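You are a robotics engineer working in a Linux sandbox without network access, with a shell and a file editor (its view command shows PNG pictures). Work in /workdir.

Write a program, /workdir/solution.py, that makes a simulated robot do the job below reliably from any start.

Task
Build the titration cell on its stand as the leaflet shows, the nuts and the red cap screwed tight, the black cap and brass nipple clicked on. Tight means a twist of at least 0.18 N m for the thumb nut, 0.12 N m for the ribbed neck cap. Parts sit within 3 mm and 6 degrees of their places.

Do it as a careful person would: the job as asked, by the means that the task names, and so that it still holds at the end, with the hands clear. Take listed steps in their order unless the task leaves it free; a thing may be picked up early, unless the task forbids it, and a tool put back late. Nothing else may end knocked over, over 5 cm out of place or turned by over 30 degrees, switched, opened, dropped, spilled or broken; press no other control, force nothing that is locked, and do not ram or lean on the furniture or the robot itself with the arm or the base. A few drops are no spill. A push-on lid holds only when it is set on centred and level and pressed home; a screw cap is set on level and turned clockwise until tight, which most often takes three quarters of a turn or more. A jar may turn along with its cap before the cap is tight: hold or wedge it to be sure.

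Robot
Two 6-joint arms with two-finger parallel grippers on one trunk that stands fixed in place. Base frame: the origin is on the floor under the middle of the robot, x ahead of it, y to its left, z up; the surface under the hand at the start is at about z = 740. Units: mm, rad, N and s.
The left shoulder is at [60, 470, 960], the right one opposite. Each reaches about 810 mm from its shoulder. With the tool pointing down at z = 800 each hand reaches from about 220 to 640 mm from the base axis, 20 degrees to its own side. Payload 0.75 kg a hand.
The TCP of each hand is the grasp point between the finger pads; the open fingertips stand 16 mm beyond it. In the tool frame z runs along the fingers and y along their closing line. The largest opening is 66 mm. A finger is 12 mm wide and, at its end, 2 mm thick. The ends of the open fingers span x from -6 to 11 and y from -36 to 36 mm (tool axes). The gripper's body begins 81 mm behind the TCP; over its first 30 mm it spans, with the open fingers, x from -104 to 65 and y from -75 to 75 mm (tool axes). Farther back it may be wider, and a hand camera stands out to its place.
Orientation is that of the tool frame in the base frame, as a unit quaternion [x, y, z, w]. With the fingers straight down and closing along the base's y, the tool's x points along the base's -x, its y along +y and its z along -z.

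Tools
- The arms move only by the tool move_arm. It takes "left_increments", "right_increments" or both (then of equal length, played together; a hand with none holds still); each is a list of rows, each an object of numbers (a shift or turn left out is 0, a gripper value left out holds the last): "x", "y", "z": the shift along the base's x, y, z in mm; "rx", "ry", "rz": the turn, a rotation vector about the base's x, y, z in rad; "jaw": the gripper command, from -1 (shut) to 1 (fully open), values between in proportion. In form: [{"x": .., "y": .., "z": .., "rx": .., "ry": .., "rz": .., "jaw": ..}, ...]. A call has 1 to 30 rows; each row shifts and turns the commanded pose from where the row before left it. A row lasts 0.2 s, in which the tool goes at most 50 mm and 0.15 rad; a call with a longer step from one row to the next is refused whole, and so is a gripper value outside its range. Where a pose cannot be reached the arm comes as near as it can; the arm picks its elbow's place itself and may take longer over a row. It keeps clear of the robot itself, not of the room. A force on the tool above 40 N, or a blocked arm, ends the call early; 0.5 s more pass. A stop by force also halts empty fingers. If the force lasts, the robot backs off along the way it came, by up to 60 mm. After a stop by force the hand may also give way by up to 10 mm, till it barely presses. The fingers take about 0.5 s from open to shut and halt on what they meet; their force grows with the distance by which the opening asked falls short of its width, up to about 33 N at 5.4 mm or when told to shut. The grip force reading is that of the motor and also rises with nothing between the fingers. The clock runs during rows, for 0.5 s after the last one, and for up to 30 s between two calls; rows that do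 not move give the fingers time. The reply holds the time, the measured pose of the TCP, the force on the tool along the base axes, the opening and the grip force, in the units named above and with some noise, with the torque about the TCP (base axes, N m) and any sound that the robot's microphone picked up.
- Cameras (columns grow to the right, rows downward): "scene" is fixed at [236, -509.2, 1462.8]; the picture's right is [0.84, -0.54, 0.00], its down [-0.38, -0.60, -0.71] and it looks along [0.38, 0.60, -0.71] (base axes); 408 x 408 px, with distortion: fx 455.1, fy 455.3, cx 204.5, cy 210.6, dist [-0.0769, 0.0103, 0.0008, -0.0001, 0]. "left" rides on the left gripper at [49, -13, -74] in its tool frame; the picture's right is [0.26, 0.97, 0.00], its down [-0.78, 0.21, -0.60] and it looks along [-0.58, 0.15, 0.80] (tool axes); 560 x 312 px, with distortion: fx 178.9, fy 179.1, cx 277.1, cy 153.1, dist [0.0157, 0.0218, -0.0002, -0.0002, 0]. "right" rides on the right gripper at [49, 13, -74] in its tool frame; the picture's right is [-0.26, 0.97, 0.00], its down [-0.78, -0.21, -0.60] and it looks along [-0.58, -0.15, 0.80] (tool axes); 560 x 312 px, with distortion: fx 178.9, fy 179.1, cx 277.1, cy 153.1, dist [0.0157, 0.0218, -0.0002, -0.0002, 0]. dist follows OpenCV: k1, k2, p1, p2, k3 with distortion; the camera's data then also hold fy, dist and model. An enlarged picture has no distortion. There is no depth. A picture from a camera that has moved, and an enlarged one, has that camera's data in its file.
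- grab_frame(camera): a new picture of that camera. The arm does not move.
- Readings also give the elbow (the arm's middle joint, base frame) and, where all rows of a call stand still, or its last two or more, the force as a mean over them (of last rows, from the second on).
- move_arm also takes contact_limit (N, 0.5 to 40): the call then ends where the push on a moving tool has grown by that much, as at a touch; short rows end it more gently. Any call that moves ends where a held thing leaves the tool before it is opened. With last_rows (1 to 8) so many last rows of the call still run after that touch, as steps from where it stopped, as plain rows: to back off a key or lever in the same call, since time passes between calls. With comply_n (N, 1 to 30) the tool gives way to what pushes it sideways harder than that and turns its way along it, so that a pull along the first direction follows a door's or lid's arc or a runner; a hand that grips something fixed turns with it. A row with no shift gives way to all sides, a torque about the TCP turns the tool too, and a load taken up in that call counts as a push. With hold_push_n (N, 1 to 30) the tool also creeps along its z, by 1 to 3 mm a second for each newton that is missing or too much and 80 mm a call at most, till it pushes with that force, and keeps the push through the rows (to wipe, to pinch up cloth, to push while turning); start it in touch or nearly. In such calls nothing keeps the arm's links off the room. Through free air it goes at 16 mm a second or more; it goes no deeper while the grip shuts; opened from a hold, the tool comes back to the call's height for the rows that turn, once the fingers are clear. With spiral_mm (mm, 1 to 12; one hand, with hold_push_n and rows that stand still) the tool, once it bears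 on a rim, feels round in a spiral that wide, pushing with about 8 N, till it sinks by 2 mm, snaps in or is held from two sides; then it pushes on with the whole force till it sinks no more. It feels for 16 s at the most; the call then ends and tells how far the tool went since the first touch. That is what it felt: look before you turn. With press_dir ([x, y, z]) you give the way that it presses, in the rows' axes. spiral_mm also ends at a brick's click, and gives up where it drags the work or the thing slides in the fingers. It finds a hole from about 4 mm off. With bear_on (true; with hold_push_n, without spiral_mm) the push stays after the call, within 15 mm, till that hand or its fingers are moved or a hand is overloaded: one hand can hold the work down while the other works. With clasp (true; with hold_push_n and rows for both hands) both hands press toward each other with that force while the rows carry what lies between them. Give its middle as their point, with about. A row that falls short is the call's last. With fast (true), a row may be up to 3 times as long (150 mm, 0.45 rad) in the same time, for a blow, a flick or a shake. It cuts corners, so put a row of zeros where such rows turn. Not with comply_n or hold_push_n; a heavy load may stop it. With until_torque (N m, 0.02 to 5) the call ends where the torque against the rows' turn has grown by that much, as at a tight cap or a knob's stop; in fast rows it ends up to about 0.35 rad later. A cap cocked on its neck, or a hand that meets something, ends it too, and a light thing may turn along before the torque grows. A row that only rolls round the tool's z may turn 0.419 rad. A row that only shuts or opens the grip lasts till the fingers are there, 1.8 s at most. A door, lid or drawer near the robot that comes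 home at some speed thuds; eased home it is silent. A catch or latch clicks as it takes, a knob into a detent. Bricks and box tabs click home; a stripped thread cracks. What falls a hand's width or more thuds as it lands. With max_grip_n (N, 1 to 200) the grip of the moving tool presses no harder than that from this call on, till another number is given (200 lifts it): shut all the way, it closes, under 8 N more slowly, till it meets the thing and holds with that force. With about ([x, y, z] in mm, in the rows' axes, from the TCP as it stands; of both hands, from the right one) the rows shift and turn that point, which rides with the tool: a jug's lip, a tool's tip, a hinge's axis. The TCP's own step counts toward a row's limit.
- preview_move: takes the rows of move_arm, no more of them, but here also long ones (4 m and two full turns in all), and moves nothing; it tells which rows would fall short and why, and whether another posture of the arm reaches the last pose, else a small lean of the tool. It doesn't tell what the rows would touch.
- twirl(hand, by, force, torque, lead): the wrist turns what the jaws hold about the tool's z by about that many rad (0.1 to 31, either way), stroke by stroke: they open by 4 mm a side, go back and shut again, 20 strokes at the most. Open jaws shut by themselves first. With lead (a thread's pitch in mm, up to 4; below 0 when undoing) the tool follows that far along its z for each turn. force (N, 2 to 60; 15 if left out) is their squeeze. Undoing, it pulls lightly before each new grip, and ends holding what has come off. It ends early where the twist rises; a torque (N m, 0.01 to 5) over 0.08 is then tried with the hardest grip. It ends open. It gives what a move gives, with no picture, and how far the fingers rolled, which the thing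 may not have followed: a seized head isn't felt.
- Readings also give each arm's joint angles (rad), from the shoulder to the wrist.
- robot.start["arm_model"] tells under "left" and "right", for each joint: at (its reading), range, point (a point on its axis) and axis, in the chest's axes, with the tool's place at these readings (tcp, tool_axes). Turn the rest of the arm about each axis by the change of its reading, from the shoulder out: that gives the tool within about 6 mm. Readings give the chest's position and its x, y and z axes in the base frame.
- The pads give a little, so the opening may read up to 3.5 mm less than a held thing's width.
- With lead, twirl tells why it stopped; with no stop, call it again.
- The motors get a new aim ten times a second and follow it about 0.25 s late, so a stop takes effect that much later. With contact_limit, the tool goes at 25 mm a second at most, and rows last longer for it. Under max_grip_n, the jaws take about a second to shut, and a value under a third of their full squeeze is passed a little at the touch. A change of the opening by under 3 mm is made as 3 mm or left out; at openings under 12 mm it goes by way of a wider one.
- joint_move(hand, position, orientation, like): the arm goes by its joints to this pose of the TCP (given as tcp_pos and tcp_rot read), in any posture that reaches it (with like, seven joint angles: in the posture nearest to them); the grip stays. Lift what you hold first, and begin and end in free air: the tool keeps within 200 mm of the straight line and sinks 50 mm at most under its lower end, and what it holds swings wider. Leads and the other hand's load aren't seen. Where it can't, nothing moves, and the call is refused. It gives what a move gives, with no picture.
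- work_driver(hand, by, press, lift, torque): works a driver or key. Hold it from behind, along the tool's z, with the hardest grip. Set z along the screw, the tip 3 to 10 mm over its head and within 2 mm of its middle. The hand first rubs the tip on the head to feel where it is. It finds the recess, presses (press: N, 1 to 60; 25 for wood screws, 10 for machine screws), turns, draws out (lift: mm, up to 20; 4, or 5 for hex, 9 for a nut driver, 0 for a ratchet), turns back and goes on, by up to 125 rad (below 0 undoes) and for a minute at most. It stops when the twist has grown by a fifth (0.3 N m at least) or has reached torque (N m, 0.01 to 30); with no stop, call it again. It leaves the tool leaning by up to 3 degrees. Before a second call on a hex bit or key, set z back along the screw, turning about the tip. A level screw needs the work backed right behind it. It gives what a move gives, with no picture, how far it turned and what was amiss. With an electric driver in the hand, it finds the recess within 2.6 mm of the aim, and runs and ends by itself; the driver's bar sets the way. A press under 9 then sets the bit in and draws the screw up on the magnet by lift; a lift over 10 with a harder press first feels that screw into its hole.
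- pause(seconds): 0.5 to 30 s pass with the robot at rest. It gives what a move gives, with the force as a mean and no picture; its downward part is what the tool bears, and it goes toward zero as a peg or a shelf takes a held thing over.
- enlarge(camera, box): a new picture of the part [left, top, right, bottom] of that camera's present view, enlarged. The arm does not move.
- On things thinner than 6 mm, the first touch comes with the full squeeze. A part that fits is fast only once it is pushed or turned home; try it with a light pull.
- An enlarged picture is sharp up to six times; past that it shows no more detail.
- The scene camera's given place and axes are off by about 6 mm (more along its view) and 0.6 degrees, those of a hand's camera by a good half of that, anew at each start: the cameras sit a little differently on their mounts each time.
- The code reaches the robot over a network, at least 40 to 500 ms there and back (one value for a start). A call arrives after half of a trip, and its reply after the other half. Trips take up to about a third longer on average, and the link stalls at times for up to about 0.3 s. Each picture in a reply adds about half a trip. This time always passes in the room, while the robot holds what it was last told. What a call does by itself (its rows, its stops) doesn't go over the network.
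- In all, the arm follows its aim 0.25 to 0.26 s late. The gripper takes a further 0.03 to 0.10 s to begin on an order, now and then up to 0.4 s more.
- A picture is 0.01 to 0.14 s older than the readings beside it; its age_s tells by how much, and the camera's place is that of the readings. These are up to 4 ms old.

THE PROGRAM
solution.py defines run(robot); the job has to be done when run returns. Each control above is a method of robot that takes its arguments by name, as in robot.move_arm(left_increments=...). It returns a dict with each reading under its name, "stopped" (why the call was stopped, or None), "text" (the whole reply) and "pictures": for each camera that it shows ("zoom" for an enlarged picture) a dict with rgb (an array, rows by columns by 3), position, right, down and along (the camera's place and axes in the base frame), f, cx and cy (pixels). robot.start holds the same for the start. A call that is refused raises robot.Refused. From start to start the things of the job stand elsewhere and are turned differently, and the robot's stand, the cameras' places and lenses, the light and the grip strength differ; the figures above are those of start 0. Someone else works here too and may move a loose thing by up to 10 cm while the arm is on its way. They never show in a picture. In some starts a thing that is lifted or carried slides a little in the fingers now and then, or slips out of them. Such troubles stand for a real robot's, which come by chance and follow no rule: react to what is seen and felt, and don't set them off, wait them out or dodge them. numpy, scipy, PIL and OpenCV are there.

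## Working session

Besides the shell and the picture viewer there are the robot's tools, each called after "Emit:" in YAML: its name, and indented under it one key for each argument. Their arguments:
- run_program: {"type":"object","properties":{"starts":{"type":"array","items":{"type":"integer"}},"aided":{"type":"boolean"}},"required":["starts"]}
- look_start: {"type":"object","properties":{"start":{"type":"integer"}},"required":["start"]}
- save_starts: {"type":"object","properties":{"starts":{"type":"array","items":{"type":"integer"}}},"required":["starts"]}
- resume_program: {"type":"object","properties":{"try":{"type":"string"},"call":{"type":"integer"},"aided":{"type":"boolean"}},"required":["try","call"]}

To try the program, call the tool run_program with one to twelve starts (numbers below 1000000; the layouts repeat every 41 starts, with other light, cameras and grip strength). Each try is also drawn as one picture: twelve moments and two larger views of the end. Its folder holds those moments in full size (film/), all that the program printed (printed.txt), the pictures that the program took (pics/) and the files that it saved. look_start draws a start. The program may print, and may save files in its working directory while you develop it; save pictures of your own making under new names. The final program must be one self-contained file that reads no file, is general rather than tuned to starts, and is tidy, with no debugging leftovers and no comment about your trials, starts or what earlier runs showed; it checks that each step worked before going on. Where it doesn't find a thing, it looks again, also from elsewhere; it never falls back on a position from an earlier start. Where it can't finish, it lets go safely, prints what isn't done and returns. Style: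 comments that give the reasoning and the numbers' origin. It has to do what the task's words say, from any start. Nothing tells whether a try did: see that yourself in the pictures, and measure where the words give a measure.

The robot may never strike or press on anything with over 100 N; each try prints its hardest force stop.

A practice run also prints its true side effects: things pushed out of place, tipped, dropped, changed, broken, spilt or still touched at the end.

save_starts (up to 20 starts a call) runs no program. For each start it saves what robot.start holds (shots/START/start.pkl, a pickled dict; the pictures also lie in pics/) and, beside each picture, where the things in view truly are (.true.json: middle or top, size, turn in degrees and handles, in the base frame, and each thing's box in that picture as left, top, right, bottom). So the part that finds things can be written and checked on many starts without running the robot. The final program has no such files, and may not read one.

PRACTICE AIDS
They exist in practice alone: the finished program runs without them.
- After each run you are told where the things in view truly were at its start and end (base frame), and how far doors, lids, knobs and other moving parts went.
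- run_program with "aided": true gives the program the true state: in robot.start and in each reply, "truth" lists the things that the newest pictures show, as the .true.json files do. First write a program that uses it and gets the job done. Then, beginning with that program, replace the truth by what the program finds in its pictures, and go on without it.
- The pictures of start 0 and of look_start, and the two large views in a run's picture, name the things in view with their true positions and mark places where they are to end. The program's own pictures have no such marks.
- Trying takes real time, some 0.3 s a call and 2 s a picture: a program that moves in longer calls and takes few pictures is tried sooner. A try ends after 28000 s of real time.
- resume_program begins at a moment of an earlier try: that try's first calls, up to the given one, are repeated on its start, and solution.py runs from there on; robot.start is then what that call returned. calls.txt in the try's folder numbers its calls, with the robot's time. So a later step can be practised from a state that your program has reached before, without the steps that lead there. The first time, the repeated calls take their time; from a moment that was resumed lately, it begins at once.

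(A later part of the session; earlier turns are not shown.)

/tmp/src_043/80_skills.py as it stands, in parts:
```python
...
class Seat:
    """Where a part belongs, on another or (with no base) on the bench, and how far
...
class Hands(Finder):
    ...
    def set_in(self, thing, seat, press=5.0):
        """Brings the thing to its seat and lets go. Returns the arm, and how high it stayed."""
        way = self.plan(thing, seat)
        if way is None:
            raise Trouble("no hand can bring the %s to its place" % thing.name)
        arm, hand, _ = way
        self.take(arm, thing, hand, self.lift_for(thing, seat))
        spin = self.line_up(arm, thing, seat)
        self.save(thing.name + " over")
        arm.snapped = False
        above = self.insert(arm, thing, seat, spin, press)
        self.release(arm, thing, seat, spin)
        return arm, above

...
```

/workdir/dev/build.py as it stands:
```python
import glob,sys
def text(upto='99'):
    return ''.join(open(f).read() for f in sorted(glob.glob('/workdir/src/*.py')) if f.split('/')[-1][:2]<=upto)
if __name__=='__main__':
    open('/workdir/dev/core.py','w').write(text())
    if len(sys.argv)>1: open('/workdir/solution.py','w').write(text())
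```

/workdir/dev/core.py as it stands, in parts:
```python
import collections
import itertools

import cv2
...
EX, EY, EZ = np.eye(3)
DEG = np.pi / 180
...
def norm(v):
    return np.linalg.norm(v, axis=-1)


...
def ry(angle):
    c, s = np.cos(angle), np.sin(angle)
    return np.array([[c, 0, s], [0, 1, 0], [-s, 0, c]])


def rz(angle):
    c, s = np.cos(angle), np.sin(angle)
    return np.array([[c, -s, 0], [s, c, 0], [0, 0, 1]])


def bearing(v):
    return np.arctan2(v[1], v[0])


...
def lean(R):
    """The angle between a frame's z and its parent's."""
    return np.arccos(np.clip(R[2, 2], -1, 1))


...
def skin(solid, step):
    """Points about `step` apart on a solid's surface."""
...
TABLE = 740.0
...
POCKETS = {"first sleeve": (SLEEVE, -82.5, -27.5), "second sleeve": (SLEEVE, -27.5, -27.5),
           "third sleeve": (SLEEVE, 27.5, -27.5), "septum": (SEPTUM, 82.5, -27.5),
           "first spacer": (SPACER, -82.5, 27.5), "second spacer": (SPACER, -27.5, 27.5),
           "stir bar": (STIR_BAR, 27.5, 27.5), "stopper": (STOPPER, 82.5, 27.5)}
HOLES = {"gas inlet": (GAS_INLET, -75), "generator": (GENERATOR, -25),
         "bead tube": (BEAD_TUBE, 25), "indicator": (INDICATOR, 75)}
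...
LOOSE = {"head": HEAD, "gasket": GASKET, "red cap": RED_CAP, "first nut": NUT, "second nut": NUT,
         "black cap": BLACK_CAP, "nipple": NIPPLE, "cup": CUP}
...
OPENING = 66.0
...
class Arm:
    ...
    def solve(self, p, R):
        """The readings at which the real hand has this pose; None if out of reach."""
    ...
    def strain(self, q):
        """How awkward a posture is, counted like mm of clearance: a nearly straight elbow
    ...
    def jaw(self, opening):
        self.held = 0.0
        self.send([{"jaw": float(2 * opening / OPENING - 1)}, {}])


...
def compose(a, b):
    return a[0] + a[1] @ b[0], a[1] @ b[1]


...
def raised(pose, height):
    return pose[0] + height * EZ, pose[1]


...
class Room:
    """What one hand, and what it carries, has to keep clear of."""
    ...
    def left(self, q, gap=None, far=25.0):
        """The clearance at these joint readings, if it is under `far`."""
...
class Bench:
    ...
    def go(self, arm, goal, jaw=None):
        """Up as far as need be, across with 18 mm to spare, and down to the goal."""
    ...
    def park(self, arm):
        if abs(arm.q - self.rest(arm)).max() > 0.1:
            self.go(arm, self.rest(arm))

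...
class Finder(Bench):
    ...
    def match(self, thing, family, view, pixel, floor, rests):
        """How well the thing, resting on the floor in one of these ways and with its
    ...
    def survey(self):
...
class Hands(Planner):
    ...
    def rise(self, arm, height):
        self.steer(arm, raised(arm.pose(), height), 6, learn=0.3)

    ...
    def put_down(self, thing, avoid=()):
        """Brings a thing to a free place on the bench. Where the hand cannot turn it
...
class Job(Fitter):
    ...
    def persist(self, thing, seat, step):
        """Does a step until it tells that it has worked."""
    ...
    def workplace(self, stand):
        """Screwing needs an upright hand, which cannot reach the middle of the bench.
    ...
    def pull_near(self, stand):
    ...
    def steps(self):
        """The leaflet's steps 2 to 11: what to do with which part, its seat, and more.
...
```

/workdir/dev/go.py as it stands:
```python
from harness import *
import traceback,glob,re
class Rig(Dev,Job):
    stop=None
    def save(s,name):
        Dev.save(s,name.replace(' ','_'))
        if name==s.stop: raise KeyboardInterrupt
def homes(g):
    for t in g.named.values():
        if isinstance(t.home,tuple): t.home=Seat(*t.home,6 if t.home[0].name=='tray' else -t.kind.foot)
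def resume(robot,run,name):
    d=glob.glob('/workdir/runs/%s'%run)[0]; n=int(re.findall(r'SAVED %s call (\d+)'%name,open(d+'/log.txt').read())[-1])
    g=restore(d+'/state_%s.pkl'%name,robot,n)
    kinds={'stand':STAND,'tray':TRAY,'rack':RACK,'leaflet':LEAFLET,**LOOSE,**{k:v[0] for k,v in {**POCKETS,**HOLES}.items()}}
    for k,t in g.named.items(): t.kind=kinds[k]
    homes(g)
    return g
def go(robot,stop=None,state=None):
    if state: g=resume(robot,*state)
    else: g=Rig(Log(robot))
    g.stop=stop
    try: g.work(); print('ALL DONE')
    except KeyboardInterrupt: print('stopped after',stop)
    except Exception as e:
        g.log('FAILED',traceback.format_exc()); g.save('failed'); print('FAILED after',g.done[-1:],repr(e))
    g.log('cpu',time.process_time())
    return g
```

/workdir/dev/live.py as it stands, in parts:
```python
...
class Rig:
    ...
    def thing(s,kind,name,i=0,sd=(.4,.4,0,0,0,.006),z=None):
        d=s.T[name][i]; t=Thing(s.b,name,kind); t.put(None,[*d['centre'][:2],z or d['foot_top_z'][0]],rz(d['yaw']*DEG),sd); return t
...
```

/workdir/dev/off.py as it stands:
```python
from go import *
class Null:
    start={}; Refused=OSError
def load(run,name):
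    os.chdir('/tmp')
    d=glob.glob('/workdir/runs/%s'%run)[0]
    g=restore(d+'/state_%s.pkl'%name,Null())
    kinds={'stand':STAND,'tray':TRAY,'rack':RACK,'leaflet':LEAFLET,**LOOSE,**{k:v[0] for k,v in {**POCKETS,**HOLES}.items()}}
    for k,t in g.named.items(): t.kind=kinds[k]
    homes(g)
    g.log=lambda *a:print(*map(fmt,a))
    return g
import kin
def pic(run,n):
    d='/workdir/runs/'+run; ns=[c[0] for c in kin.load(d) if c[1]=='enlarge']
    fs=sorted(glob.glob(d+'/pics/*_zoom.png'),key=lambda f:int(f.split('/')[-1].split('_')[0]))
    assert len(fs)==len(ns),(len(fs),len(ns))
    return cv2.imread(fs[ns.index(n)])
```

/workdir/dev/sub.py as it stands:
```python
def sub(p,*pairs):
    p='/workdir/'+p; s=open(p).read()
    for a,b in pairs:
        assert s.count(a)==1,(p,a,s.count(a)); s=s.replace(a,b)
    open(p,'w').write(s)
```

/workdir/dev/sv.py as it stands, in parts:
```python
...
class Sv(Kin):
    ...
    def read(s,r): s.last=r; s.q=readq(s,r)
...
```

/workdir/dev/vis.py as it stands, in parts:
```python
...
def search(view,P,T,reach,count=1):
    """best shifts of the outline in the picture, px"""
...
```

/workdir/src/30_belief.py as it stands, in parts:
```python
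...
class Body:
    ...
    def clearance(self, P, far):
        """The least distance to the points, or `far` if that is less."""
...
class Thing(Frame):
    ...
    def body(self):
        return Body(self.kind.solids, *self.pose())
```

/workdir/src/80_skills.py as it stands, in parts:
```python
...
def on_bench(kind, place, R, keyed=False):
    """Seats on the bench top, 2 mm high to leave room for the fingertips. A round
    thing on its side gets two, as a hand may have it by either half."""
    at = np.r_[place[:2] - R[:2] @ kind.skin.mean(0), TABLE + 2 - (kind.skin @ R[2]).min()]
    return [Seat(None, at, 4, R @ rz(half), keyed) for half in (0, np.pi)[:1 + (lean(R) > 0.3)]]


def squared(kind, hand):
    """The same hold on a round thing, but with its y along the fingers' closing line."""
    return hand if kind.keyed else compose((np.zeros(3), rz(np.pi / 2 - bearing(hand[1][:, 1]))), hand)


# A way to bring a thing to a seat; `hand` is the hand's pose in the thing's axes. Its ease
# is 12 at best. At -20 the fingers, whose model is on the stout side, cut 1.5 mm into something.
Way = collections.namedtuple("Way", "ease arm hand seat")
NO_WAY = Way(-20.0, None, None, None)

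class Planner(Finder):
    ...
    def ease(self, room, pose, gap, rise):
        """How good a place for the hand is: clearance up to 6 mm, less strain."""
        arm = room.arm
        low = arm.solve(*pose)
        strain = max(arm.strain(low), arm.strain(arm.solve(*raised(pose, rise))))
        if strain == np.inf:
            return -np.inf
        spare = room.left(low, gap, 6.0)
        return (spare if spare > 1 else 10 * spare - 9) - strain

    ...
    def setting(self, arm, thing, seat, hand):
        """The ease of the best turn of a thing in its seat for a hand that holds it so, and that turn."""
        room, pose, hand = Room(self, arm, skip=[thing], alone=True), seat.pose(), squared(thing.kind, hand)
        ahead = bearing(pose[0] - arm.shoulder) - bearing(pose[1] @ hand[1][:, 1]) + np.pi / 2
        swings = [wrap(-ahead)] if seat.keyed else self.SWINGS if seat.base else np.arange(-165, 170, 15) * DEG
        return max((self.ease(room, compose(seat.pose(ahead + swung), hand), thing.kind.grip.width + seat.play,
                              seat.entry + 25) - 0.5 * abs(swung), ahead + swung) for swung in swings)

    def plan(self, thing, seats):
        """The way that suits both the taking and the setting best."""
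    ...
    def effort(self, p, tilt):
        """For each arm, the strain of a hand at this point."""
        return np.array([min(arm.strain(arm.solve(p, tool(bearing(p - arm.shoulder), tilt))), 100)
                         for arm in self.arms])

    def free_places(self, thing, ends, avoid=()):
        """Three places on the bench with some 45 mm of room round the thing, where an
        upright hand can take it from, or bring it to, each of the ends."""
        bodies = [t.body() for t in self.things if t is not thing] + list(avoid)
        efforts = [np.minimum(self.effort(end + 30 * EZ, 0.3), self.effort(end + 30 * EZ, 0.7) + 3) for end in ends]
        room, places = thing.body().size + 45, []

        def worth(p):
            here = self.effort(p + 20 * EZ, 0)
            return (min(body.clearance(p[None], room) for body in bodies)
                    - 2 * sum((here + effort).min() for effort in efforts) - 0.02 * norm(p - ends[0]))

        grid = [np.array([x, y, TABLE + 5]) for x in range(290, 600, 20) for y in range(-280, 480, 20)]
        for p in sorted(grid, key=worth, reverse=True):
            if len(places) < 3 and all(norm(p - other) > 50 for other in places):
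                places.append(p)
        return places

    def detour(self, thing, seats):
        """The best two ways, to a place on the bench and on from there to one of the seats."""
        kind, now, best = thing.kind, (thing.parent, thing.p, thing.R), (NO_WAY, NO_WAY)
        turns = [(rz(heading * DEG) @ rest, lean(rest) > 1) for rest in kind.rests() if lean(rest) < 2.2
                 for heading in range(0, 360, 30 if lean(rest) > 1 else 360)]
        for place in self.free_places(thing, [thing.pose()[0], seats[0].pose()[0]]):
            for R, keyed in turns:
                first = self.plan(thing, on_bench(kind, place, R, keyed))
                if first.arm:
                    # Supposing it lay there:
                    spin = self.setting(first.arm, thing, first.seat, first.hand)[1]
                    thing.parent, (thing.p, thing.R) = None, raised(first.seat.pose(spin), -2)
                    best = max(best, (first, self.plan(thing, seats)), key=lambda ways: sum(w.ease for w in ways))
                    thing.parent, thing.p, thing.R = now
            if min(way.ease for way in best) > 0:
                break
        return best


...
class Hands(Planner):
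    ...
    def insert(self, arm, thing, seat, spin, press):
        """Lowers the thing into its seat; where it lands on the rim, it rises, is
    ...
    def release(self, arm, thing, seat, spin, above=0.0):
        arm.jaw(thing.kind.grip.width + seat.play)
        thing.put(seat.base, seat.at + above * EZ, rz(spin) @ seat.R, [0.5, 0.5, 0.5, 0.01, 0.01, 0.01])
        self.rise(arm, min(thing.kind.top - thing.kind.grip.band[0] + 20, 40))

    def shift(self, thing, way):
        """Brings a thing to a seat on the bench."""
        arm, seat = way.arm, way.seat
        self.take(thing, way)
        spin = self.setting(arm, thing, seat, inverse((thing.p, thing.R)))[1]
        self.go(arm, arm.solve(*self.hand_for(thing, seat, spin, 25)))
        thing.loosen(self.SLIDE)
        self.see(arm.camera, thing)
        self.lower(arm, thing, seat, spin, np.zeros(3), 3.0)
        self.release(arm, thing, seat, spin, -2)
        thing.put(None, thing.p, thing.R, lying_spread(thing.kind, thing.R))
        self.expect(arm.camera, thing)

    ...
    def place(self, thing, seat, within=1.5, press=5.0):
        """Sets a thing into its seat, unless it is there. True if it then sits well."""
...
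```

```bash
cd /workdir; cat src/90_job.py; cat dev/harness.py; cat /tmp/a.py
```

```text
# ----------------------------------------------------------------------------
# The job.
# ----------------------------------------------------------------------------

class Job(Fitter):
    def __init__(self, robot):
        super().__init__(robot)
        self.done = []

    # --- when something is amiss ---

    def confirm(self, thing):
        """Looks at the stand, the tray or the rack from above, and seeks it if it has gone."""
        thing.loosen([3, 3, 0, 0, 0, 0.03])
        views = self.overlook(thing.point(0, 0, thing.kind.top / 2), thing.kind.radius + 15, tilt=0.45, distance=300)
        if not sum(self.fit(view, *[t for t in self.family(thing) if t in self.things]) for view in views):
            self.find(thing)

    def stuck_in(self, thing, base, at, entry):
        """Looks whether a thing sits in a seat or a pocket, perhaps high or leaning."""
        leans = [np.eye(3)] + [turn(size * rz(k * np.pi / 3)[0]) for size in (0.25, 0.5) for k in range(6)]
        foot, last = thing.kind.foot * EZ, (thing.parent, thing.p, thing.R)
        turned = rz(bearing(thing.R[:, 0]) * (thing.parent is base))
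        guesses = ([(base, at + foot - W @ foot, W @ turned) for W in leans]
                   + [(base, at + height * EZ, turned) for height in np.linspace(0, entry, 2 + int(entry / 8))[1:]])
        middle = base.point(*at + (thing.kind.top + entry) / 2 * EZ)
        for swung in (0, 0.7, -0.7):
            for view in self.overlook(middle, thing.body().size + 12, None, swung, 0.5, distance=190 + thing.body().size):
                if self.try_out(view, thing, guesses, [1.5, 1.5, 3, 0.07, 0.07, 0]):
                    return True
                thing.put(*last, np.zeros(6))
        return False

    def recover(self, thing, seat):
        """Finds out how things stand after a hitch: whether the stand is still in its
        place, how the thing is held, or else where it has got to."""
        self.confirm(self.named["stand"])
        arm = thing.parent if thing.parent in self.arms else None
        if thing.kind is STAND:
            return
        if arm and arm.held:
            if not self.refit(arm, thing):
                self.put_down(thing)
            return
        self.things = [t for t in self.things if t is not thing]
        thing.put(None, *thing.pose(), np.zeros(6))
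        self.save("lost")
        slots = [thing.home, seat if seat and not lean(seat.R) else None]
        for slot in sorted(filter(None, slots), key=lambda slot: norm(slot.pose()[0] - thing.p)):
            if slot is thing.home:
                self.confirm(slot.base)
            if self.stuck_in(thing, slot.base, slot.at, slot.entry):
                self.things.append(thing)
                return
        self.find(thing, fallen=True)

    def persist(self, thing, seat, step):
        """Does a step until it tells that it has worked."""
        hitch = None
        for _ in range(8):
            try:
                if hitch:
                    self.recover(thing, seat)
                hitch = None
                if step():
                    return
                self.log("AGAIN", thing.name)
            except Hitch as new:
                self.log("LOST", thing.name, new)
                hitch = new
        raise Trouble("the %s does not come right: %s" % (thing.name, hitch or "it is not as it should be"))

    # --- the stand's place ---

    def workplace(self, stand):
        """Screwing needs an upright hand, which cannot reach the middle of the bench.
        Returns the nearest place for the stand where it can, and what lies in the way."""
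        home, R = stand.pose()
        screws = [R @ (*at, 190) for at in (*POSTS, NECK)]
        foot = STAND.skin[STAND.skin[:, 2] < 12][::2] @ R.T
        others = [(t, t.body()) for t in self.things if t.parent is None and t is not stand]

        places = []
        for x, y in itertools.product(range(360, 540, 10), range(0, 170, 10)):
            p = np.array([x, y, TABLE])
            cost = (sum(self.effort(p + at, 0).min() for at in screws)
                    + self.effort(p + 150 * EZ, 0.1).min()       # one hand reaches into the cup,
                    + self.effort(p + 200 * EZ, 0.6).max())      # and both reach the top of the cell
            places.append((cost + 0.02 * norm(p - home), p))
        best = 100, None, None
        for cost, p in sorted(places, key=lambda place: place[0]):
            if cost < best[0]:
                swept = np.vstack([foot + at for at in np.linspace(home, p, 2 + int(norm(p - home) / 20))[1:]])
                near = [t for t, body in others if body.clearance(swept, 20) < 20]
                cost += sum(4 if t.name in LOOSE else np.inf for t in near)
                best = min(best, (cost, p, near), key=lambda place: place[0])
        self.log("workplace", best[0], home, best[1], [t.name for t in best[2] or ()])
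        if best[1] is None:
            raise Trouble("there is no place for the stand within reach")
        return best[1:]

    def drag(self, stand, place):
        """Slides the stand by the wall of its ring, which is low enough not to tip it."""
        _, arm, hand = max(((min(ease, self.ease(room, compose((place, stand.R), hand), 10, 50)) - 2 * tilt, room.arm, hand)
                            for room in [Room(self, arm, self.things, alone=True) for arm in self.arms]
                            for tilt in self.TILTS for ease, hand in self.grasps(room.arm, stand, STAND.grip, tilt, 50)),
                           key=lambda way: way[0])
        self.grasp(arm, stand, STAND.grip, hand)
        goal = compose((place, stand.R), hand)
        # The stand's friction is about 14 N; a pull that is too strong would carry it too far.
        for force in range(9, 30, 3):
            short = (goal[0] - arm.pose()[0]) * [1, 1, 0]
            self.log("   drag", force, short, arm.force)
            if short @ unit(place - stand.p) < 4:
                break
            self.steer(arm, goal, 6, learn=0, push=force * unit(short))
        arm.relax()
        arm.jaw(STAND.grip.width + 10)
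        stand.put(None, np.r_[(arm.pose()[0] - stand.R @ hand[0])[:2], TABLE], stand.R, [4, 4, 0.05, 0, 0, 0.1])
        self.rise(arm, 50)
        self.confirm(stand)
        self.log("dragged", stand.p - place, bearing(stand.R[:, 0]) / DEG)

    def pull_near(self, stand):
        place, in_the_way = self.workplace(stand)
        track = [Body(STAND.solids, p, stand.R) for p in np.linspace(stand.p, place, 4)]
        for thing in in_the_way:
            self.persist(thing, None, lambda: self.put_down(thing, track) or True)
        if norm(stand.p - place) > 12:
            self.drag(stand, place)
        return norm(stand.p - place) <= 12

    # --- the steps ---

    def lay_in(self, bar, seat):
        """The stir bar is to lie in the cup, along the line of the posts. It is let go
        36 mm over the bottom, which is as deep in the cup as the fingers can reach."""
        cup, drop = seat.base, 36
        along = bearing(cup.pose()[1].T @ self.named["stand"].R[:, 0])
        turns = [rz(along + end) @ ry(side * np.pi / 2) for end in (0, np.pi) for side in (1, -1)]
        way = self.fetch(bar, [Seat(cup, seat.at + drop * EZ - R[:, 2] * bar.kind.top / 2, seat.entry + 4 - drop, R,
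                                    keyed=True, play=4) for R in turns])
        arm, over = way.arm, way.seat
        spin = self.line_up(arm, bar, over)
        self.sink(arm, self.hand_for(bar, over, spin, 0), (over.entry, 20, 10, 4, 0), 1.0)
        self.log("bar at", cup.body().local(bar.point(0, 0, 12.5)), arm.force)
        arm.jaw(bar.kind.grip.width + over.play)
        bar.put(cup, over.at - drop * EZ, over.R, [5, 5, 0.05, 0, 0, 0.2])
        self.rise(arm, over.entry + 10)
        for view in self.overlook(cup.point(0, 0, 20), 30, arm, distance=230):
            self.fit(view, bar, cup)
        self.log("SEATED bar", (bar.point(0, 0, 12.5) - cup.pose()[0]) @ self.named["stand"].R, wrap(2 * (bearing(bar.R[:, 2]) - along)) / 2 / DEG)
        return True

    def steps(self):
        """The leaflet's steps 2 to 11: what to do with which part, its seat, and more.
        The entries are the lengths by which two parts overlap."""
        t = self.named
        stand, cup, head = t["stand"], t["cup"], t["head"]
        for ordinal, at in zip(("first", "second"), POSTS):
            yield self.place, ordinal + " spacer", Seat(stand, (*at, 40), 107)
        yield self.place, "cup", Seat(stand, (0, 0, 40), 12)
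        # The bar goes in before the gasket narrows the cup's mouth.
        yield self.lay_in, "stir bar", Seat(cup, (0, 0, 7.5), 68, ry(np.pi / 2))
        yield self.place, "gasket", Seat(cup, (0, 0, 75), 6.2)
        yield self.place, "head", Seat(stand, (0, 0, 119.6), 27.4, keyed=True)
        # The torques leave 0.1 N m for the reading's noise and the wrist's own friction.
        for ordinal, at in zip(("first", "second"), POSTS):
            yield self.screw_on, ordinal + " nut", Seat(stand, (*at, 133.6), 13.4), 0.3
        yield self.place, "septum", Seat(head, (*NECK, 28), 9.6)
        yield self.screw_on, "red cap", Seat(head, (*NECK, 17), 16), 0.22
        # The red cap bars the right hand from the yellow port, which therefore gets
        # the sleeve that is nearest to the left hand.
        sleeves = {"yellow": "first sleeve", "blue": "second sleeve", "green": "third sleeve"}
        for colour, name in sleeves.items():
            yield self.place, name, Seat(head, (*PORTS[colour], 14), 12.5)
        # The far ports come first, so that the hand need not reach over tall parts.
        for name, colour in (("generator", "blue"), ("indicator", "yellow"), ("gas inlet", "green")):
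            yield self.place, name, Seat(t[sleeves[colour]], (0, 0, 8.5), -t[name].kind.foot)
        yield self.click_on, "nipple", Seat(t["gas inlet"], (0, 0, 19.7), 8), Grip((12.7, 25), 5.8)
        yield self.click_on, "black cap", Seat(t["indicator"], (0, 0, 23.8), 8), Grip((17, 21), 6)
        yield self.place, "bead tube", Seat(t["generator"], (0, 0, 27), 11)
        yield self.place, "stopper", Seat(t["bead tube"], (0, 0, 47.3), 10)

    def work(self):
        if not self.done:
            self.survey()
            self.done.append("survey")
            self.save("survey")
        stand = self.named["stand"]
        if "stand" not in self.done:
            self.persist(stand, None, lambda: self.pull_near(stand))
            self.done.append("stand")
            self.save("stand")
        for do, name, seat, *more in self.steps():
            if name not in self.done:
                self.left.snapped = self.right.snapped = False
                self.persist(self.named[name], seat, lambda: do(self.named[name], seat, *more))
                self.done.append(name)
                self.save(name)
        for arm in self.arms:
            self.park(arm)
import sys,pickle,os,time
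sys.path.insert(0,'/workdir/dev')
import core
from core import *
from kin import Log,truth
np.set_printoptions(precision=1,suppress=True,linewidth=200)
def fmt(a): return '%.2f'%a if isinstance(a,(float,np.floating)) else str(a)
def overlay(view,fit,label):
    sc=1.25; im=cv2.resize(view.image.clip(0,255).astype(np.uint8),None,fx=sc,fy=sc,interpolation=cv2.INTER_CUBIC)
    for (P,T),col in zip(fit.outlines(fit.twist),[(255,0,255)]+[(0,255,0)]*30):
        for u in view.project(P): cv2.circle(im,tuple(np.round(((u+.5)*sc-.5)*16).astype(int)),12,col,-1,cv2.LINE_AA,4)
    cv2.putText(im,label,(3,im.shape[0]-6),0,.5,(255,255,0),1,cv2.LINE_AA); return im
class Dev:
    nfit=0
    def log(s,*a):
        with open('log.txt','a') as f: print('%d'%s.robot.n,*map(fmt,a),file=f)
    def save(s,name):
        r=s.robot; objs=[s,s.scene,*s.arms,*[a.camera for a in s.arms]]
        for o in objs: o.robot=None
        pickle.dump(s,open('state_%s.pkl'%name,'wb'))
        for o in objs: o.robot=r
        s.log('SAVED',name,'call',r.n)
def restore(path,robot,n=0):
    s=pickle.load(open(path,'rb')); r=Log(robot); r.n=n
    for o in [s,s.scene,*s.arms,*[a.camera for a in s.arms]]: o.robot=r
    for a in s.arms:
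        if a.side+'_tcp_pos' in robot.start: a.note(robot.start)
    return s
_run=Fit.run
def run(f,*a,**k):
    t=time.time(); _run(f,*a,**k); r=f.view.camera.robot; Dev.nfit+=1; os.makedirs('fits',exist_ok=True)
    label='%d.%d %s %s %s %s'%(r.n,Dev.nfit,f.view.camera.name,f.things[0].name,' '.join('%.2f'%x for x in f.support[:4]),f.count[:4])
    cv2.imwrite('fits/%04d_%03d.jpg'%(r.n,Dev.nfit),overlay(f.view,f,label)[...,::-1])
    with open('log.txt','a') as o: print(label,'d',f.twist[:3],f.twist[3:6]/DEG,'%.2fs'%(time.time()-t),file=o)
    return f
Fit.run=run

_call=Arm.call
def call(a,name,**k):
    r=_call(a,name,**k)
    if a.aim is not None and not r['stopped']:
        with open('loads.txt','a') as f: print(a.sign,*a.aim.round(5),*a.q.round(5),*r[a.side+'_ft_force'],*r[a.side+'_torque'],file=f)
    for l in r['text'].split('\n'):
        if not l.startswith(('left_','right_','chest','time_s','left joints','right joints')):
            with open('log.txt','a') as f: print(a.robot.n,'TEXT',l,file=f)
    return r
Arm.call=call
import sys; sys.path.insert(0,'/workdir/dev')
from off import *
for k,v in {**LOOSE,**{k:v[0] for k,v in {**POCKETS,**HOLES}.items()}}.items(): print(k,[round(lean(R)/DEG) for R in v.rests()],end='; ')
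print()
for st in (2,3,5,6,7,8,9,10,11,12):
    g=load('043_start%d'%st,'cup'); t=g.named; bar=t['stir bar']; cup=t['cup']
    along = bearing(cup.pose()[1].T @ t["stand"].R[:, 0])
    turns = [rz(along + end) @ ry(side * np.pi / 2) for end in (0, np.pi) for side in (1, -1)]
    seats=[Seat(cup, np.array([0,0,43.5]) - R[:, 2] * 12.5, 36, R,keyed=True, play=4) for R in turns]
    t0=time.time(); w=g.plan(bar,seats); a,b=g.detour(bar,seats)
    print(st,'%.0fs'%(time.time()-t0),[(round(w.ease,1),w.arm and w.arm.side,w.arm and round(lean(-w.hand[1])/DEG)) for w in (w,a,b)],a.seat and a.seat.at)
    g=load('043_start%d'%st,'survey'); g.workplace(g.named['stand'])
```

```bash
cd /workdir; cat dev/sub.py; grep -h " plan " runs/043_start*/log.txt | awk '{$1="";print}' | sort | awk 'NR%6==0' | head -50
```

```text
def sub(p,*pairs):
    p='/workdir/'+p; s=open(p).read()
    for a,b in pairs:
        assert s.count(a)==1,(p,a,s.count(a)); s=s.replace(a,b)
    open(p,'w').write(s)
 plan black cap 10.19 ('right', 20)
 plan black cap 10.50 ('left', 10)
 plan black cap 8.11 ('left', 10)
 plan cup 7.11 ('left', 28)
 plan cup 9.80 ('left', 10)
 plan first nut 6.95 ('left', 0)
 plan first sleeve 5.72 ('left', 35)
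 plan first spacer 10.08 ('right', 35)
 plan first spacer 9.95 ('right', 35)
 plan gas inlet 5.01 ('right', 42)
 plan gasket 10.32 ('left', 0)
 plan gasket 10.48 ('left', 0)
 plan generator 8.13 ('right', 57)
 plan head 6.07 ('left', 10)
 plan head 8.30 ('left', 0)
 plan indicator 8.92 ('right', 35)
 plan nipple 7.04 ('left', 10)
 plan red cap 11.57 ('left', 10)
 plan second nut 5.73 ('left', 20)
 plan second nut 6.95 ('left', 0)
 plan second sleeve 3.91 ('left', 42)
 plan second spacer 10.45 ('right', 28)
 plan second spacer 11.97 ('right', 0)
 plan septum 6.51 ('right', 20)
 plan stir bar -10.37 ('left', 90)
 plan stir bar -13.73 ('left', 90)
 plan stir bar 0.31 ('right', 50)
 plan stir bar 0.55 ('right', 57)
 plan stopper 7.41 ('right', 50)
 plan third sleeve 4.69 ('right', 35)
```

```bash
cd /workdir; nproc; free -g | head -2; ls runs | tail -15; ls runs/043_start3 | tr '\n' ' '
```

```text
2
               total        used        free      shared  buff/cache   available
Mem:               3           0           3           0           0           3
039_start1
040_start1
041_start1
042_start1
043_start10
043_start11
043_start12
043_start2
043_start3
043_start5
043_start6
043_start7
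043_start8
043_start9
044_start5
calls.txt film film.png fits loads.txt log.pkl log.txt pics printed.txt solution.py state_black_cap_over.pkl state_cup.pkl state_cup_over.pkl state_failed.pkl state_first_nut.pkl state_first_nut_over.pkl state_first_sleeve.pkl state_first_sleeve_over.pkl state_first_spacer.pkl state_first_spacer_over.pkl state_gas_inlet.pkl state_gas_inlet_over.pkl state_gasket.pkl state_gasket_over.pkl state_generator.pkl state_generator_over.pkl state_head.pkl state_head_over.pkl state_indicator.pkl state_indicator_over.pkl state_nipple.pkl state_nipple_over.pkl state_red_cap.pkl state_red_cap_over.pkl state_second_nut.pkl state_second_nut_over.pkl state_second_sleeve.pkl state_second_sleeve_over.pkl state_second_spacer.pkl state_second_spacer_over.pkl state_septum.pkl state_septum_over.pkl state_stand.pkl state_stir_bar.pkl state_survey.pkl state_third_sleeve.pkl state_third_sleeve_over.pkl 
```

```bash
cd /workdir; cat > /tmp/e.py <<'EOF'
import sys; sys.path.insert(0,'/workdir/dev')
from sub import sub
sub('src/80_skills.py',
('''    """Seats on the bench top, 2 mm high to leave room for the fingertips. A round
    thing on its side gets two, as a hand may have it by either half."""
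    at = np.r_[place[:2] - R[:2] @ kind.skin.mean(0), TABLE + 2 - (kind.skin @ R[2]).min()]''',
'''    """Seats on the bench top. A round thing on its side gets two, as a hand may have it by either half."""
    at = np.r_[place[:2] - R[:2] @ kind.skin.mean(0), TABLE - (kind.skin @ R[2]).min()]'''),
('''# A way to bring a thing to a seat; `hand` is the hand's pose in the thing's axes. Its ease
# is 12 at best. At -20 the fingers, whose model is on the stout side, cut 1.5 mm into something.
''','''# A way to bring a thing to a seat; `hand` is the hand's pose in the thing's axes. Its ease is 12 at best.
'''),
('NO_WAY = Way(-20.0,','NO_WAY = Way(-25.0,'),
('''        """How good a place for the hand is: clearance up to 6 mm, less strain."""''',
'''        """How good a place for the hand is: clearance up to 6 mm, less strain.
        The fingers' model is on the stout side and may cut 0.7 mm into something."""'''),
('''        return (spare if spare > 1 else 10 * spare - 9) - strain''',
'''        return min(spare, 8 * spare - 7) - strain if spare > -0.7 else -np.inf'''),
('''        return max((self.ease(room, compose(seat.pose(ahead + swung), hand), thing.kind.grip.width + seat.play,
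                              seat.entry + 25) - 0.5 * abs(swung), ahead + swung) for swung in swings)''',
'''        # On the bench it does no harm if the fingertips land first, by up to 4 mm.
        poses = {swung: raised(compose(seat.pose(ahead + swung), hand), 0 if seat.base else 4) for swung in swings}
        return max((self.ease(room, pose, thing.kind.grip.width + seat.play, seat.entry + 25) - 0.5 * abs(swung),
                    ahead + swung) for swung, pose in poses.items())'''),
('raised(first.seat.pose(spin), -2)','first.seat.pose(spin)'),
('self.release(arm, thing, seat, spin, -2)','self.release(arm, thing, seat, spin)'),
)
EOF
python3 /tmp/e.py; python3 dev/build.py
cat > /tmp/a.py <<'EOF'
import sys; sys.path.insert(0,'/workdir/dev')
from off import *
for st in (2,3,5,6,7,8,9,10,11,12):
    g=load('043_start%d'%st,'cup'); t=g.named; bar=t['stir bar']; cup=t['cup']
    along = bearing(cup.pose()[1].T @ t["stand"].R[:, 0])
    turns = [rz(along + end) @ ry(side * np.pi / 2) for end in (0, np.pi) for side in (1, -1)]
    seats=[Seat(cup, np.array([0,0,43.5]) - R[:, 2] * 12.5, 36, R,keyed=True, play=4) for R in turns]
    t0=time.time(); w=g.plan(bar,seats); a,b=g.detour(bar,seats)
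    print(st,'%.0fs'%(time.time()-t0),[(round(w.ease,1),w.arm and w.arm.side,w.arm and round(lean(-w.hand[1])/DEG)) for w in (w,a,b)],a.seat and a.seat.at, 'stand',t['stand'].p,bearing(t['stand'].R[:,0])/DEG)
    if b.arm:
        spin=g.setting(b.arm,bar,b.seat,b.hand)[1]
        pose=compose(b.seat.pose(spin),squared(bar.kind,b.hand)); room=Room(g,b.arm,skip=[bar],alone=True)
        q=b.arm.solve(*pose); print('    clear %.1f strain %.1f %.1f'%(room.left(q,12.9,6),b.arm.strain(q),b.arm.strain(b.arm.solve(*raised(pose,61)))),q*100,lean(-pose[1])/DEG)
    g=load('043_start%d'%st,'survey'); g.workplace(g.named['stand'])
EOF
python3 /tmp/a.py
```

```text
2 10s [(np.float64(-13.7), 'right', 50), (np.float64(-0.2), 'right', 50), (np.float64(1.8), 'left', 90)] [299.2 -33.7 744.5] stand [397.8 100.6 740. ] -78.13444619754848
    clear 1.2 strain 0.0 0.0 [ 82.4  65.5 134.4   4.6 114.  -52.6] 0.0
workplace 7.27 [527.2  80.5 740. ] [400. 100. 740.] ['gasket']
3 12s [(np.float64(-13.7), 'right', 50), (np.float64(-0.2), 'right', 50), (np.float64(1.7), 'left', 90)] [299.2 -33.7 744.5] stand [403.8 102.2 740. ] -87.18251914071077
    clear 1.2 strain 0.0 0.0 [ 83.6  66.4 132.8   0.2 113.6 -68.9] 0.0
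workplace 2.08 [470.3  86.3 740. ] [400. 100. 740.] []
5 4s [(np.float64(-12.0), 'right', 0), (np.float64(0.3), 'right', 50), (np.float64(0.4), 'left', 90)] [296.2 -70.8 744.5] stand [378.8  82.7 740. ] -86.60667562690993
    clear 1.2 strain 0.0 0.0 [ 88.1  65.6 134.4   2.4 111.6 -60.9] 0.0
workplace 2.45 [459.9  68.9 740. ] [380.  80. 740.] []
6 11s [(np.float64(-12.0), 'right', 0), (np.float64(-0.0), 'right', 50), (np.float64(-6.5), 'right', 100)] [ 296.2 -210.8  744.5] stand [375.5  36.  740. ] -84.63617666616243
    clear 0.3 strain 0.4 1.9 [ 97.8  93.5  81.8  10.  126.  -77.1] 10.000000000000012
workplace 2.65 [472.6  92.  740. ] [370.  30. 740.] []
7 12s [(np.float64(-12.0), 'right', 0), (np.float64(0.9), 'right', 50), (np.float64(-1.1), 'right', 90)] [ 379.2 -286.2  744.5] stand [386.7   4.6 740. ] -84.4120913853543
    clear 1.2 strain 0.6 2.3 [ 94.8  94.4  79.8   4.9 140.9 241.9] 0.0
workplace 2.34 [477.8  50.  740. ] [380.   0. 740.] []
8 12s [(np.float64(-12.0), 'right', 0), (np.float64(0.4), 'right', 50), (np.float64(-13.7), 'right', 55)] [ 330.  -212.5  744.5] stand [409.4 100.5 740. ] -99.6164634981821
    clear -0.6 strain 0.2 0.2 [ 93.4  91.5  97.1  43.5  72.6 -75. ] 35.00000000000002
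workplace 6.40 [497.3  76.5 740. ] [410. 100. 740.] ['gasket']
9 11s [(np.float64(-12.0), 'right', 0), (np.float64(0.5), 'right', 57), (np.float64(-7.1), 'right', 100)] [ 359.2 -166.2  744.5] stand [398.2  34.6 740. ] -94.36565958701756
    clear 0.3 strain 1.3 3.2 [ 95.4  97.9  73.9   9.3 127.6 -57.2] 10.000000000000012
workplace 1.70 [459.2  65.2 740. ] [390.  30. 740.] []
10 10s [(np.float64(-16.8), 'right', 50), (np.float64(0.4), 'right', 50), (np.float64(-12.0), 'left', 62)] [ 290.  -152.5  744.5] stand [400.4 110.8 740. ] -73.35868112235002
    clear -0.5 strain 0.6 0.2 [ 70.3  44.2 181.9  55.7  51.8 -97.5] 27.999999999999993
workplace 7.08 [518.8  86.7 740. ] [400. 110. 740.] ['gasket']
11 10s [(np.float64(-12.0), 'right', 0), (np.float64(-0.2), 'right', 50), (np.float64(1.6), 'left', 90)] [299.2 -33.7 744.5] stand [402.4  94.  740. ] -96.90322076712059
    clear 1.2 strain 0.0 0.0 [ 82.9  68.3 129.5   1.6 114.7 -81.4] 0.0
workplace 2.56 [493.2  55.5 740. ] [400.  90. 740.] []
12 5s [(np.float64(-12.0), 'right', 0), (np.float64(0.9), 'right', 50), (np.float64(0.5), 'right', 90)] [ 379.2 -246.2  744.5] stand [366.6   7.7 740. ] -97.01942020157824
    clear 1.2 strain 0.0 1.6 [100.9  92.5  84.8  -2.9 139.9 -46. ] 0.0
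workplace 3.73 [530.6  93.5 740. ] [370.  10. 740.] []
```

```bash
cd /workdir; cat > /tmp/e.py <<'EOF'
import sys; sys.path.insert(0,'/workdir/dev')
from sub import sub
s=open('/workdir/src/80_skills.py').read()
a=s.index('    def free_places'); b=s.index('    def detour')
s=s[:a]+'''    def free_places(self, thing, ends, avoid=()):
        """Places on the bench with some 45 mm of room round the thing, the best first: two
        for each choice of the hands that take it from, or bring it to, the ends."""
        bodies, room = [t.body() for t in self.things if t is not thing] + list(avoid), thing.body().size + 45
        grid = np.array([[x, y, TABLE + 5] for x in range(290, 600, 20) for y in range(-280, 480, 20)])
        free = np.array([min(body.clearance(p[None], room) for body in bodies) - room for p in grid])
        here = np.array([self.effort(p + 20 * EZ, 0) for p in grid])
        there = [np.minimum(self.effort(end + 30 * EZ, 0.3), self.effort(end + 30 * EZ, 0.7) + 3) for end in ends]
        places = []
        for hands in itertools.product((0, 1), repeat=len(ends)):
            worth = free - 0.02 * norm(grid - ends[0]) - 2 * sum(here[:, i] + e[i] for i, e in zip(hands, there))
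            for handicap in (0, 10):
                places.append((worth.max() - handicap, grid[worth.argmax()]))
                worth[norm(grid - places[-1][1]) < 50] = -np.inf
        return [p for worth, p in sorted(places, key=lambda place: -place[0]) if worth > -100]

'''+s[b:]
open('/workdir/src/80_skills.py','w').write(s)
sub('src/80_skills.py',
('may cut 0.7 mm into something','may just graze something'),
('if spare > -0.7 else','if spare > -0.3 else'),
('if min(way.ease for way in best) > 0:','if min(way.ease for way in best) > -2:'),
)
EOF
python3 /tmp/e.py; python3 dev/build.py; python3 /tmp/a.py | sed 's/np.float64//g'
```

```text
2 4s [(-25.0, None, None), ((-0.2), 'right', 50), ((1.8), 'left', 90)] [299.2 -33.7 744.5] stand [397.8 100.6 740. ] -78.13444619754848
    clear 1.2 strain 0.0 0.0 [ 82.4  65.5 134.4   4.6 114.  -52.6] 0.0
workplace 7.27 [527.2  80.5 740. ] [400. 100. 740.] ['gasket']
3 4s [(-25.0, None, None), ((-0.2), 'right', 50), ((1.7), 'left', 90)] [299.2 -33.7 744.5] stand [403.8 102.2 740. ] -87.18251914071077
    clear 1.2 strain 0.0 0.0 [ 83.6  66.4 132.8   0.2 113.6 -68.9] 0.0
workplace 2.08 [470.3  86.3 740. ] [400. 100. 740.] []
5 4s [(-25.0, None, None), ((0.3), 'right', 50), ((0.4), 'left', 90)] [296.2 -70.8 744.5] stand [378.8  82.7 740. ] -86.60667562690993
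    clear 1.2 strain 0.0 0.0 [ 88.1  65.6 134.4   2.4 111.6 -60.9] 0.0
workplace 2.45 [459.9  68.9 740. ] [380.  80. 740.] []
6 13s [(-25.0, None, None), ((-0.4), 'right', 50), ((-2.2), 'left', 90)] [296.2 -70.8 744.5] stand [375.5  36.  740. ] -84.63617666616243
    clear 1.2 strain 0.0 0.0 [ 96.5  79.6 108.6  -4.2 123.9 -53. ] 0.0
workplace 2.65 [472.6  92.  740. ] [370.  30. 740.] []
7 5s [(-25.0, None, None), ((0.9), 'right', 50), ((-1.2), 'right', 90)] [ 379.2 -226.2  744.5] stand [386.7   4.6 740. ] -84.4120913853543
    clear 1.2 strain 0.6 2.3 [ 94.8  94.4  79.8   4.9 140.9 241.9] 0.0
workplace 2.34 [477.8  50.  740. ] [380.   0. 740.] []
8 15s [(-25.0, None, None), ((-6.3), 'right', 57), ((1.5), 'left', 90)] [290.   72.5 744.5] stand [409.4 100.5 740. ] -99.6164634981821
    clear 1.2 strain 0.1 0.1 [ 84.4  68.9 129.6 -10.9 118.5 -94.1] 0.0
workplace 6.40 [497.3  76.5 740. ] [410. 100. 740.] ['gasket']
9 12s [(-25.0, None, None), ((-0.3), 'right', 50), ((0.5), 'left', 90)] [279.2 -53.7 744.5] stand [398.2  34.6 740. ] -94.36565958701756
    clear 1.2 strain 0.0 0.0 [ 93.   85.3  98.6  -5.1 130.8 -70.1] 0.0
workplace 1.70 [459.2  65.2 740. ] [390.  30. 740.] []
10 10s [(-25.0, None, None), ((-0.6), 'right', 50), ((2.1), 'left', 90)] [283.8  70.8 744.5] stand [400.4 110.8 740. ] -73.35868112235002
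    clear 1.2 strain 0.0 0.0 [ 81.2  65.  135.6   1.3 112.7 -43.6] 0.0
workplace 7.08 [518.8  86.7 740. ] [400. 110. 740.] ['gasket']
11 3s [(-25.0, None, None), ((-0.2), 'right', 50), ((1.6), 'left', 90)] [299.2 -33.7 744.5] stand [402.4  94.  740. ] -96.90322076712059
    clear 1.2 strain 0.0 0.0 [ 82.9  68.3 129.5   1.6 114.7 -81.4] 0.0
workplace 2.56 [493.2  55.5 740. ] [400.  90. 740.] []
12 5s [(-25.0, None, None), ((0.9), 'right', 50), ((0.5), 'right', 90)] [ 379.2 -246.2  744.5] stand [366.6   7.7 740. ] -97.01942020157824
    clear 1.2 strain 0.0 1.6 [100.9  92.5  84.8  -2.9 139.9 -46. ] 0.0
workplace 3.73 [530.6  93.5 740. ] [370.  10. 740.] []
```

```bash
cd /workdir; ls runs/043_start7/film; cat runs/043_start7/printed.txt | tail -5; python3 -c "
from PIL import Image; print(Image.open('runs/043_start7/film.png').size)"
```

```text
00_0s.png
01_55s.png
02_107s.png
03_185s.png
04_290s.png
05_446s.png
06_626s.png
07_818s.png
08_1007s.png
09_1240s.png
10_1527s.png
11_1831s.png
ALL DONE
(1280, 1000)
```

View /workdir/runs/043_start7/film.png

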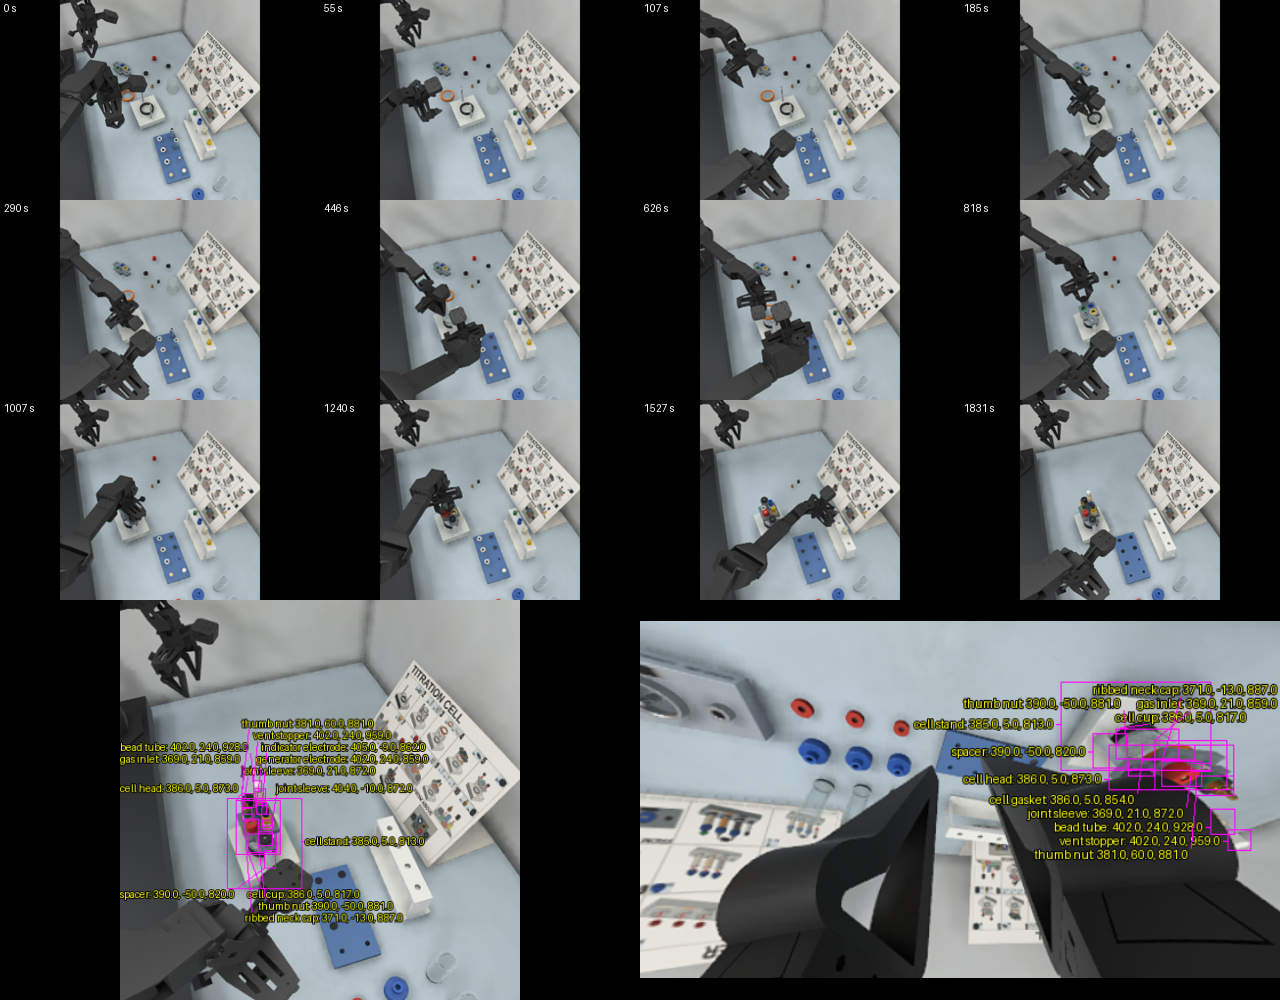

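```bash
cd /workdir; cat > /tmp/e.py <<'EOF'
import sys; sys.path.insert(0,'/workdir/dev')
from sub import sub
s=open('/workdir/src/90_job.py').read()
a=s.index('    def work(self):')
s=s[:a]+'''    def fit_part(self, do, name, seat, *more):
        thing = self.named[name]
        self.left.snapped = self.right.snapped = False
        self.persist(thing, seat, lambda: do(thing, seat, *more))
        self.to_do.remove(name)

    def work(self):
        self.survey()
        stand = self.named["stand"]
        self.persist(stand, None, lambda: self.pull_near(stand))
        for step in self.steps():
            self.fit_part(*step)

    def withdraw(self):
        """Sets down what a hand still holds, and takes both hands clear."""
        for thing in self.things:
            if thing.parent in self.arms and thing.parent.held:
                with contextlib.suppress(Trouble):
                    self.put_down(thing)
        for arm in self.arms:
            with contextlib.suppress(Trouble):
                if arm.held:
                    arm.jaw(min(arm.gap + 10, OPENING))
                    self.rise(arm, 40)
                self.park(arm)


def run(robot):
    job = Job(robot)
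    try:
        job.work()
        print("The titration cell is built.")
    except (Trouble, np.linalg.LinAlgError) as trouble:
        print("Stopped, because %s. Not fitted: %s." % (trouble, ", ".join(job.to_do)))
    job.withdraw()
'''
open('/workdir/src/90_job.py','w').write(s)
sub('src/90_job.py',('        self.done = []\n','        self.to_do = [*POCKETS, *LOOSE, *HOLES]\n'))
sub('src/10_geometry.py',('import collections\n','import collections\nimport contextlib\n'))
sub('dev/go.py',('''        if name==s.stop: raise KeyboardInterrupt
''','''        if name==s.stop: raise KeyboardInterrupt
    def work(s):
        if not hasattr(s,'done'): s.done=[]
        if not hasattr(s,'to_do'): s.to_do=[n for n in [*POCKETS,*LOOSE,*HOLES] if n not in s.done]
        if not s.done:
            s.survey(); s.done.append('survey'); s.save('survey')
        stand=s.named['stand']
        if 'stand' not in s.done:
            s.persist(stand,None,lambda: s.pull_near(stand)); s.done.append('stand'); s.save('stand')
        for step in s.steps():
            if step[1] not in s.done:
                s.fit_part(*step); s.done.append(step[1]); s.save(step[1])
        s.withdraw()
'''),("g.save('failed'); print('FAILED after',g.done[-1:],repr(e))","g.save('failed'); print('FAILED after',g.done[-1:],repr(e)); g.withdraw()"))
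EOF
python3 /tmp/e.py
cat > dev/build.py <<'EOF'
import glob,sys,re
def text(upto='99'):
    return ''.join(open(f).read() for f in sorted(glob.glob('/workdir/src/*.py')) if f.split('/')[-1][:2]<=upto)
def final():
    return ''.join(l for l in text().splitlines(True) if not re.match(r'\s*self\.(log|save)\(',l))
if __name__=='__main__':
    open('/workdir/dev/core.py','w').write(text())
    if len(sys.argv)>1: open('/workdir/solution.py','w').write(final()); compile(final(),'solution.py','exec')
EOF
cat > /tmp/dev_solution.py <<'EOF'
import sys; sys.path.insert(0,'/workdir/dev')
from go import *
def run(robot): go(robot)
EOF
python3 dev/build.py x; wc solution.py; cp /tmp/dev_solution.py solution.py; cat dev/sm.py
```

```text
  2058  13715 104426 solution.py
import sys,glob,re
for d in sorted(glob.glob('/workdir/runs/%s*'%sys.argv[1]),key=lambda d:(d.split('/')[-1][:3],int(d.split('start')[-1]))):
    last=None; out=[]; notes=[]; tw=[]; plan=None
    for l in open(d+'/log.txt'):
        w=l.split()
        if not w: continue
        if 'SAVED' in l and '_over' not in l and w[2]!='lost':
            n=int(w[0]); c=n-(last or n); last=n
            usual={'first_nut':105,'second_nut':105,'red_cap':85,'nipple':70,'black_cap':70,'stir_bar':75}.get(w[2],52)
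            if c>usual or notes: out.append('%s@%d(%d)%s'%(w[2],n,c,' '+'; '.join(notes) if notes else ''))
            notes=[]
        elif re.search(r' (AGAIN|LOST|FAILED|NOTE)',l): notes.append(' '.join(w)[:70].replace(' Traceback (most recent call last):',''))
        elif 'SEATED bar' in l: notes.append(l.split('SEATED')[1].strip())
        elif ' twist ' in l: tw.append(w[2])
        elif ' turned ' in l and tw: notes.append('T'+str(max(tw))+'/%d'%len(tw)); tw=[]
        elif 'TEXT' in l and not re.search('torque grew|heard: snap$|stops so far',l.strip()): notes.append(' '.join(w)[:70])
        elif ' plan ' in l and re.search(r' -\d\d\.\d\d \(',l): notes.append(' '.join(w[1:]))
    print(d.split('/')[-1],' | '.join(out))
```

```bash
cd /workdir; python3 - <<'EOF'
s=open('dev/sm.py').read()
s=s.replace("""elif ' plan ' in l and re.search(r' -\\d\\d\\.\\d\\d \\(',l): notes.append(' '.join(w[1:]))""","""elif ' plan ' in l and (l.count('(')!=1 or '(-' in l): notes.append(' '.join(w[1:]).replace("'",'').replace(', ',','))""")
open('dev/sm.py','w').write(s)
EOF
tail -3 dev/sm.py
```

```text
        elif 'TEXT' in l and not re.search('torque grew|heard: snap$|stops so far',l.strip()): notes.append(' '.join(w)[:70])
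        elif ' plan ' in l and (l.count('(')!=1 or '(-' in l): notes.append(' '.join(w[1:]).replace("'",'').replace(', ',','))
    print(d.split('/')[-1],' | '.join(out))
```

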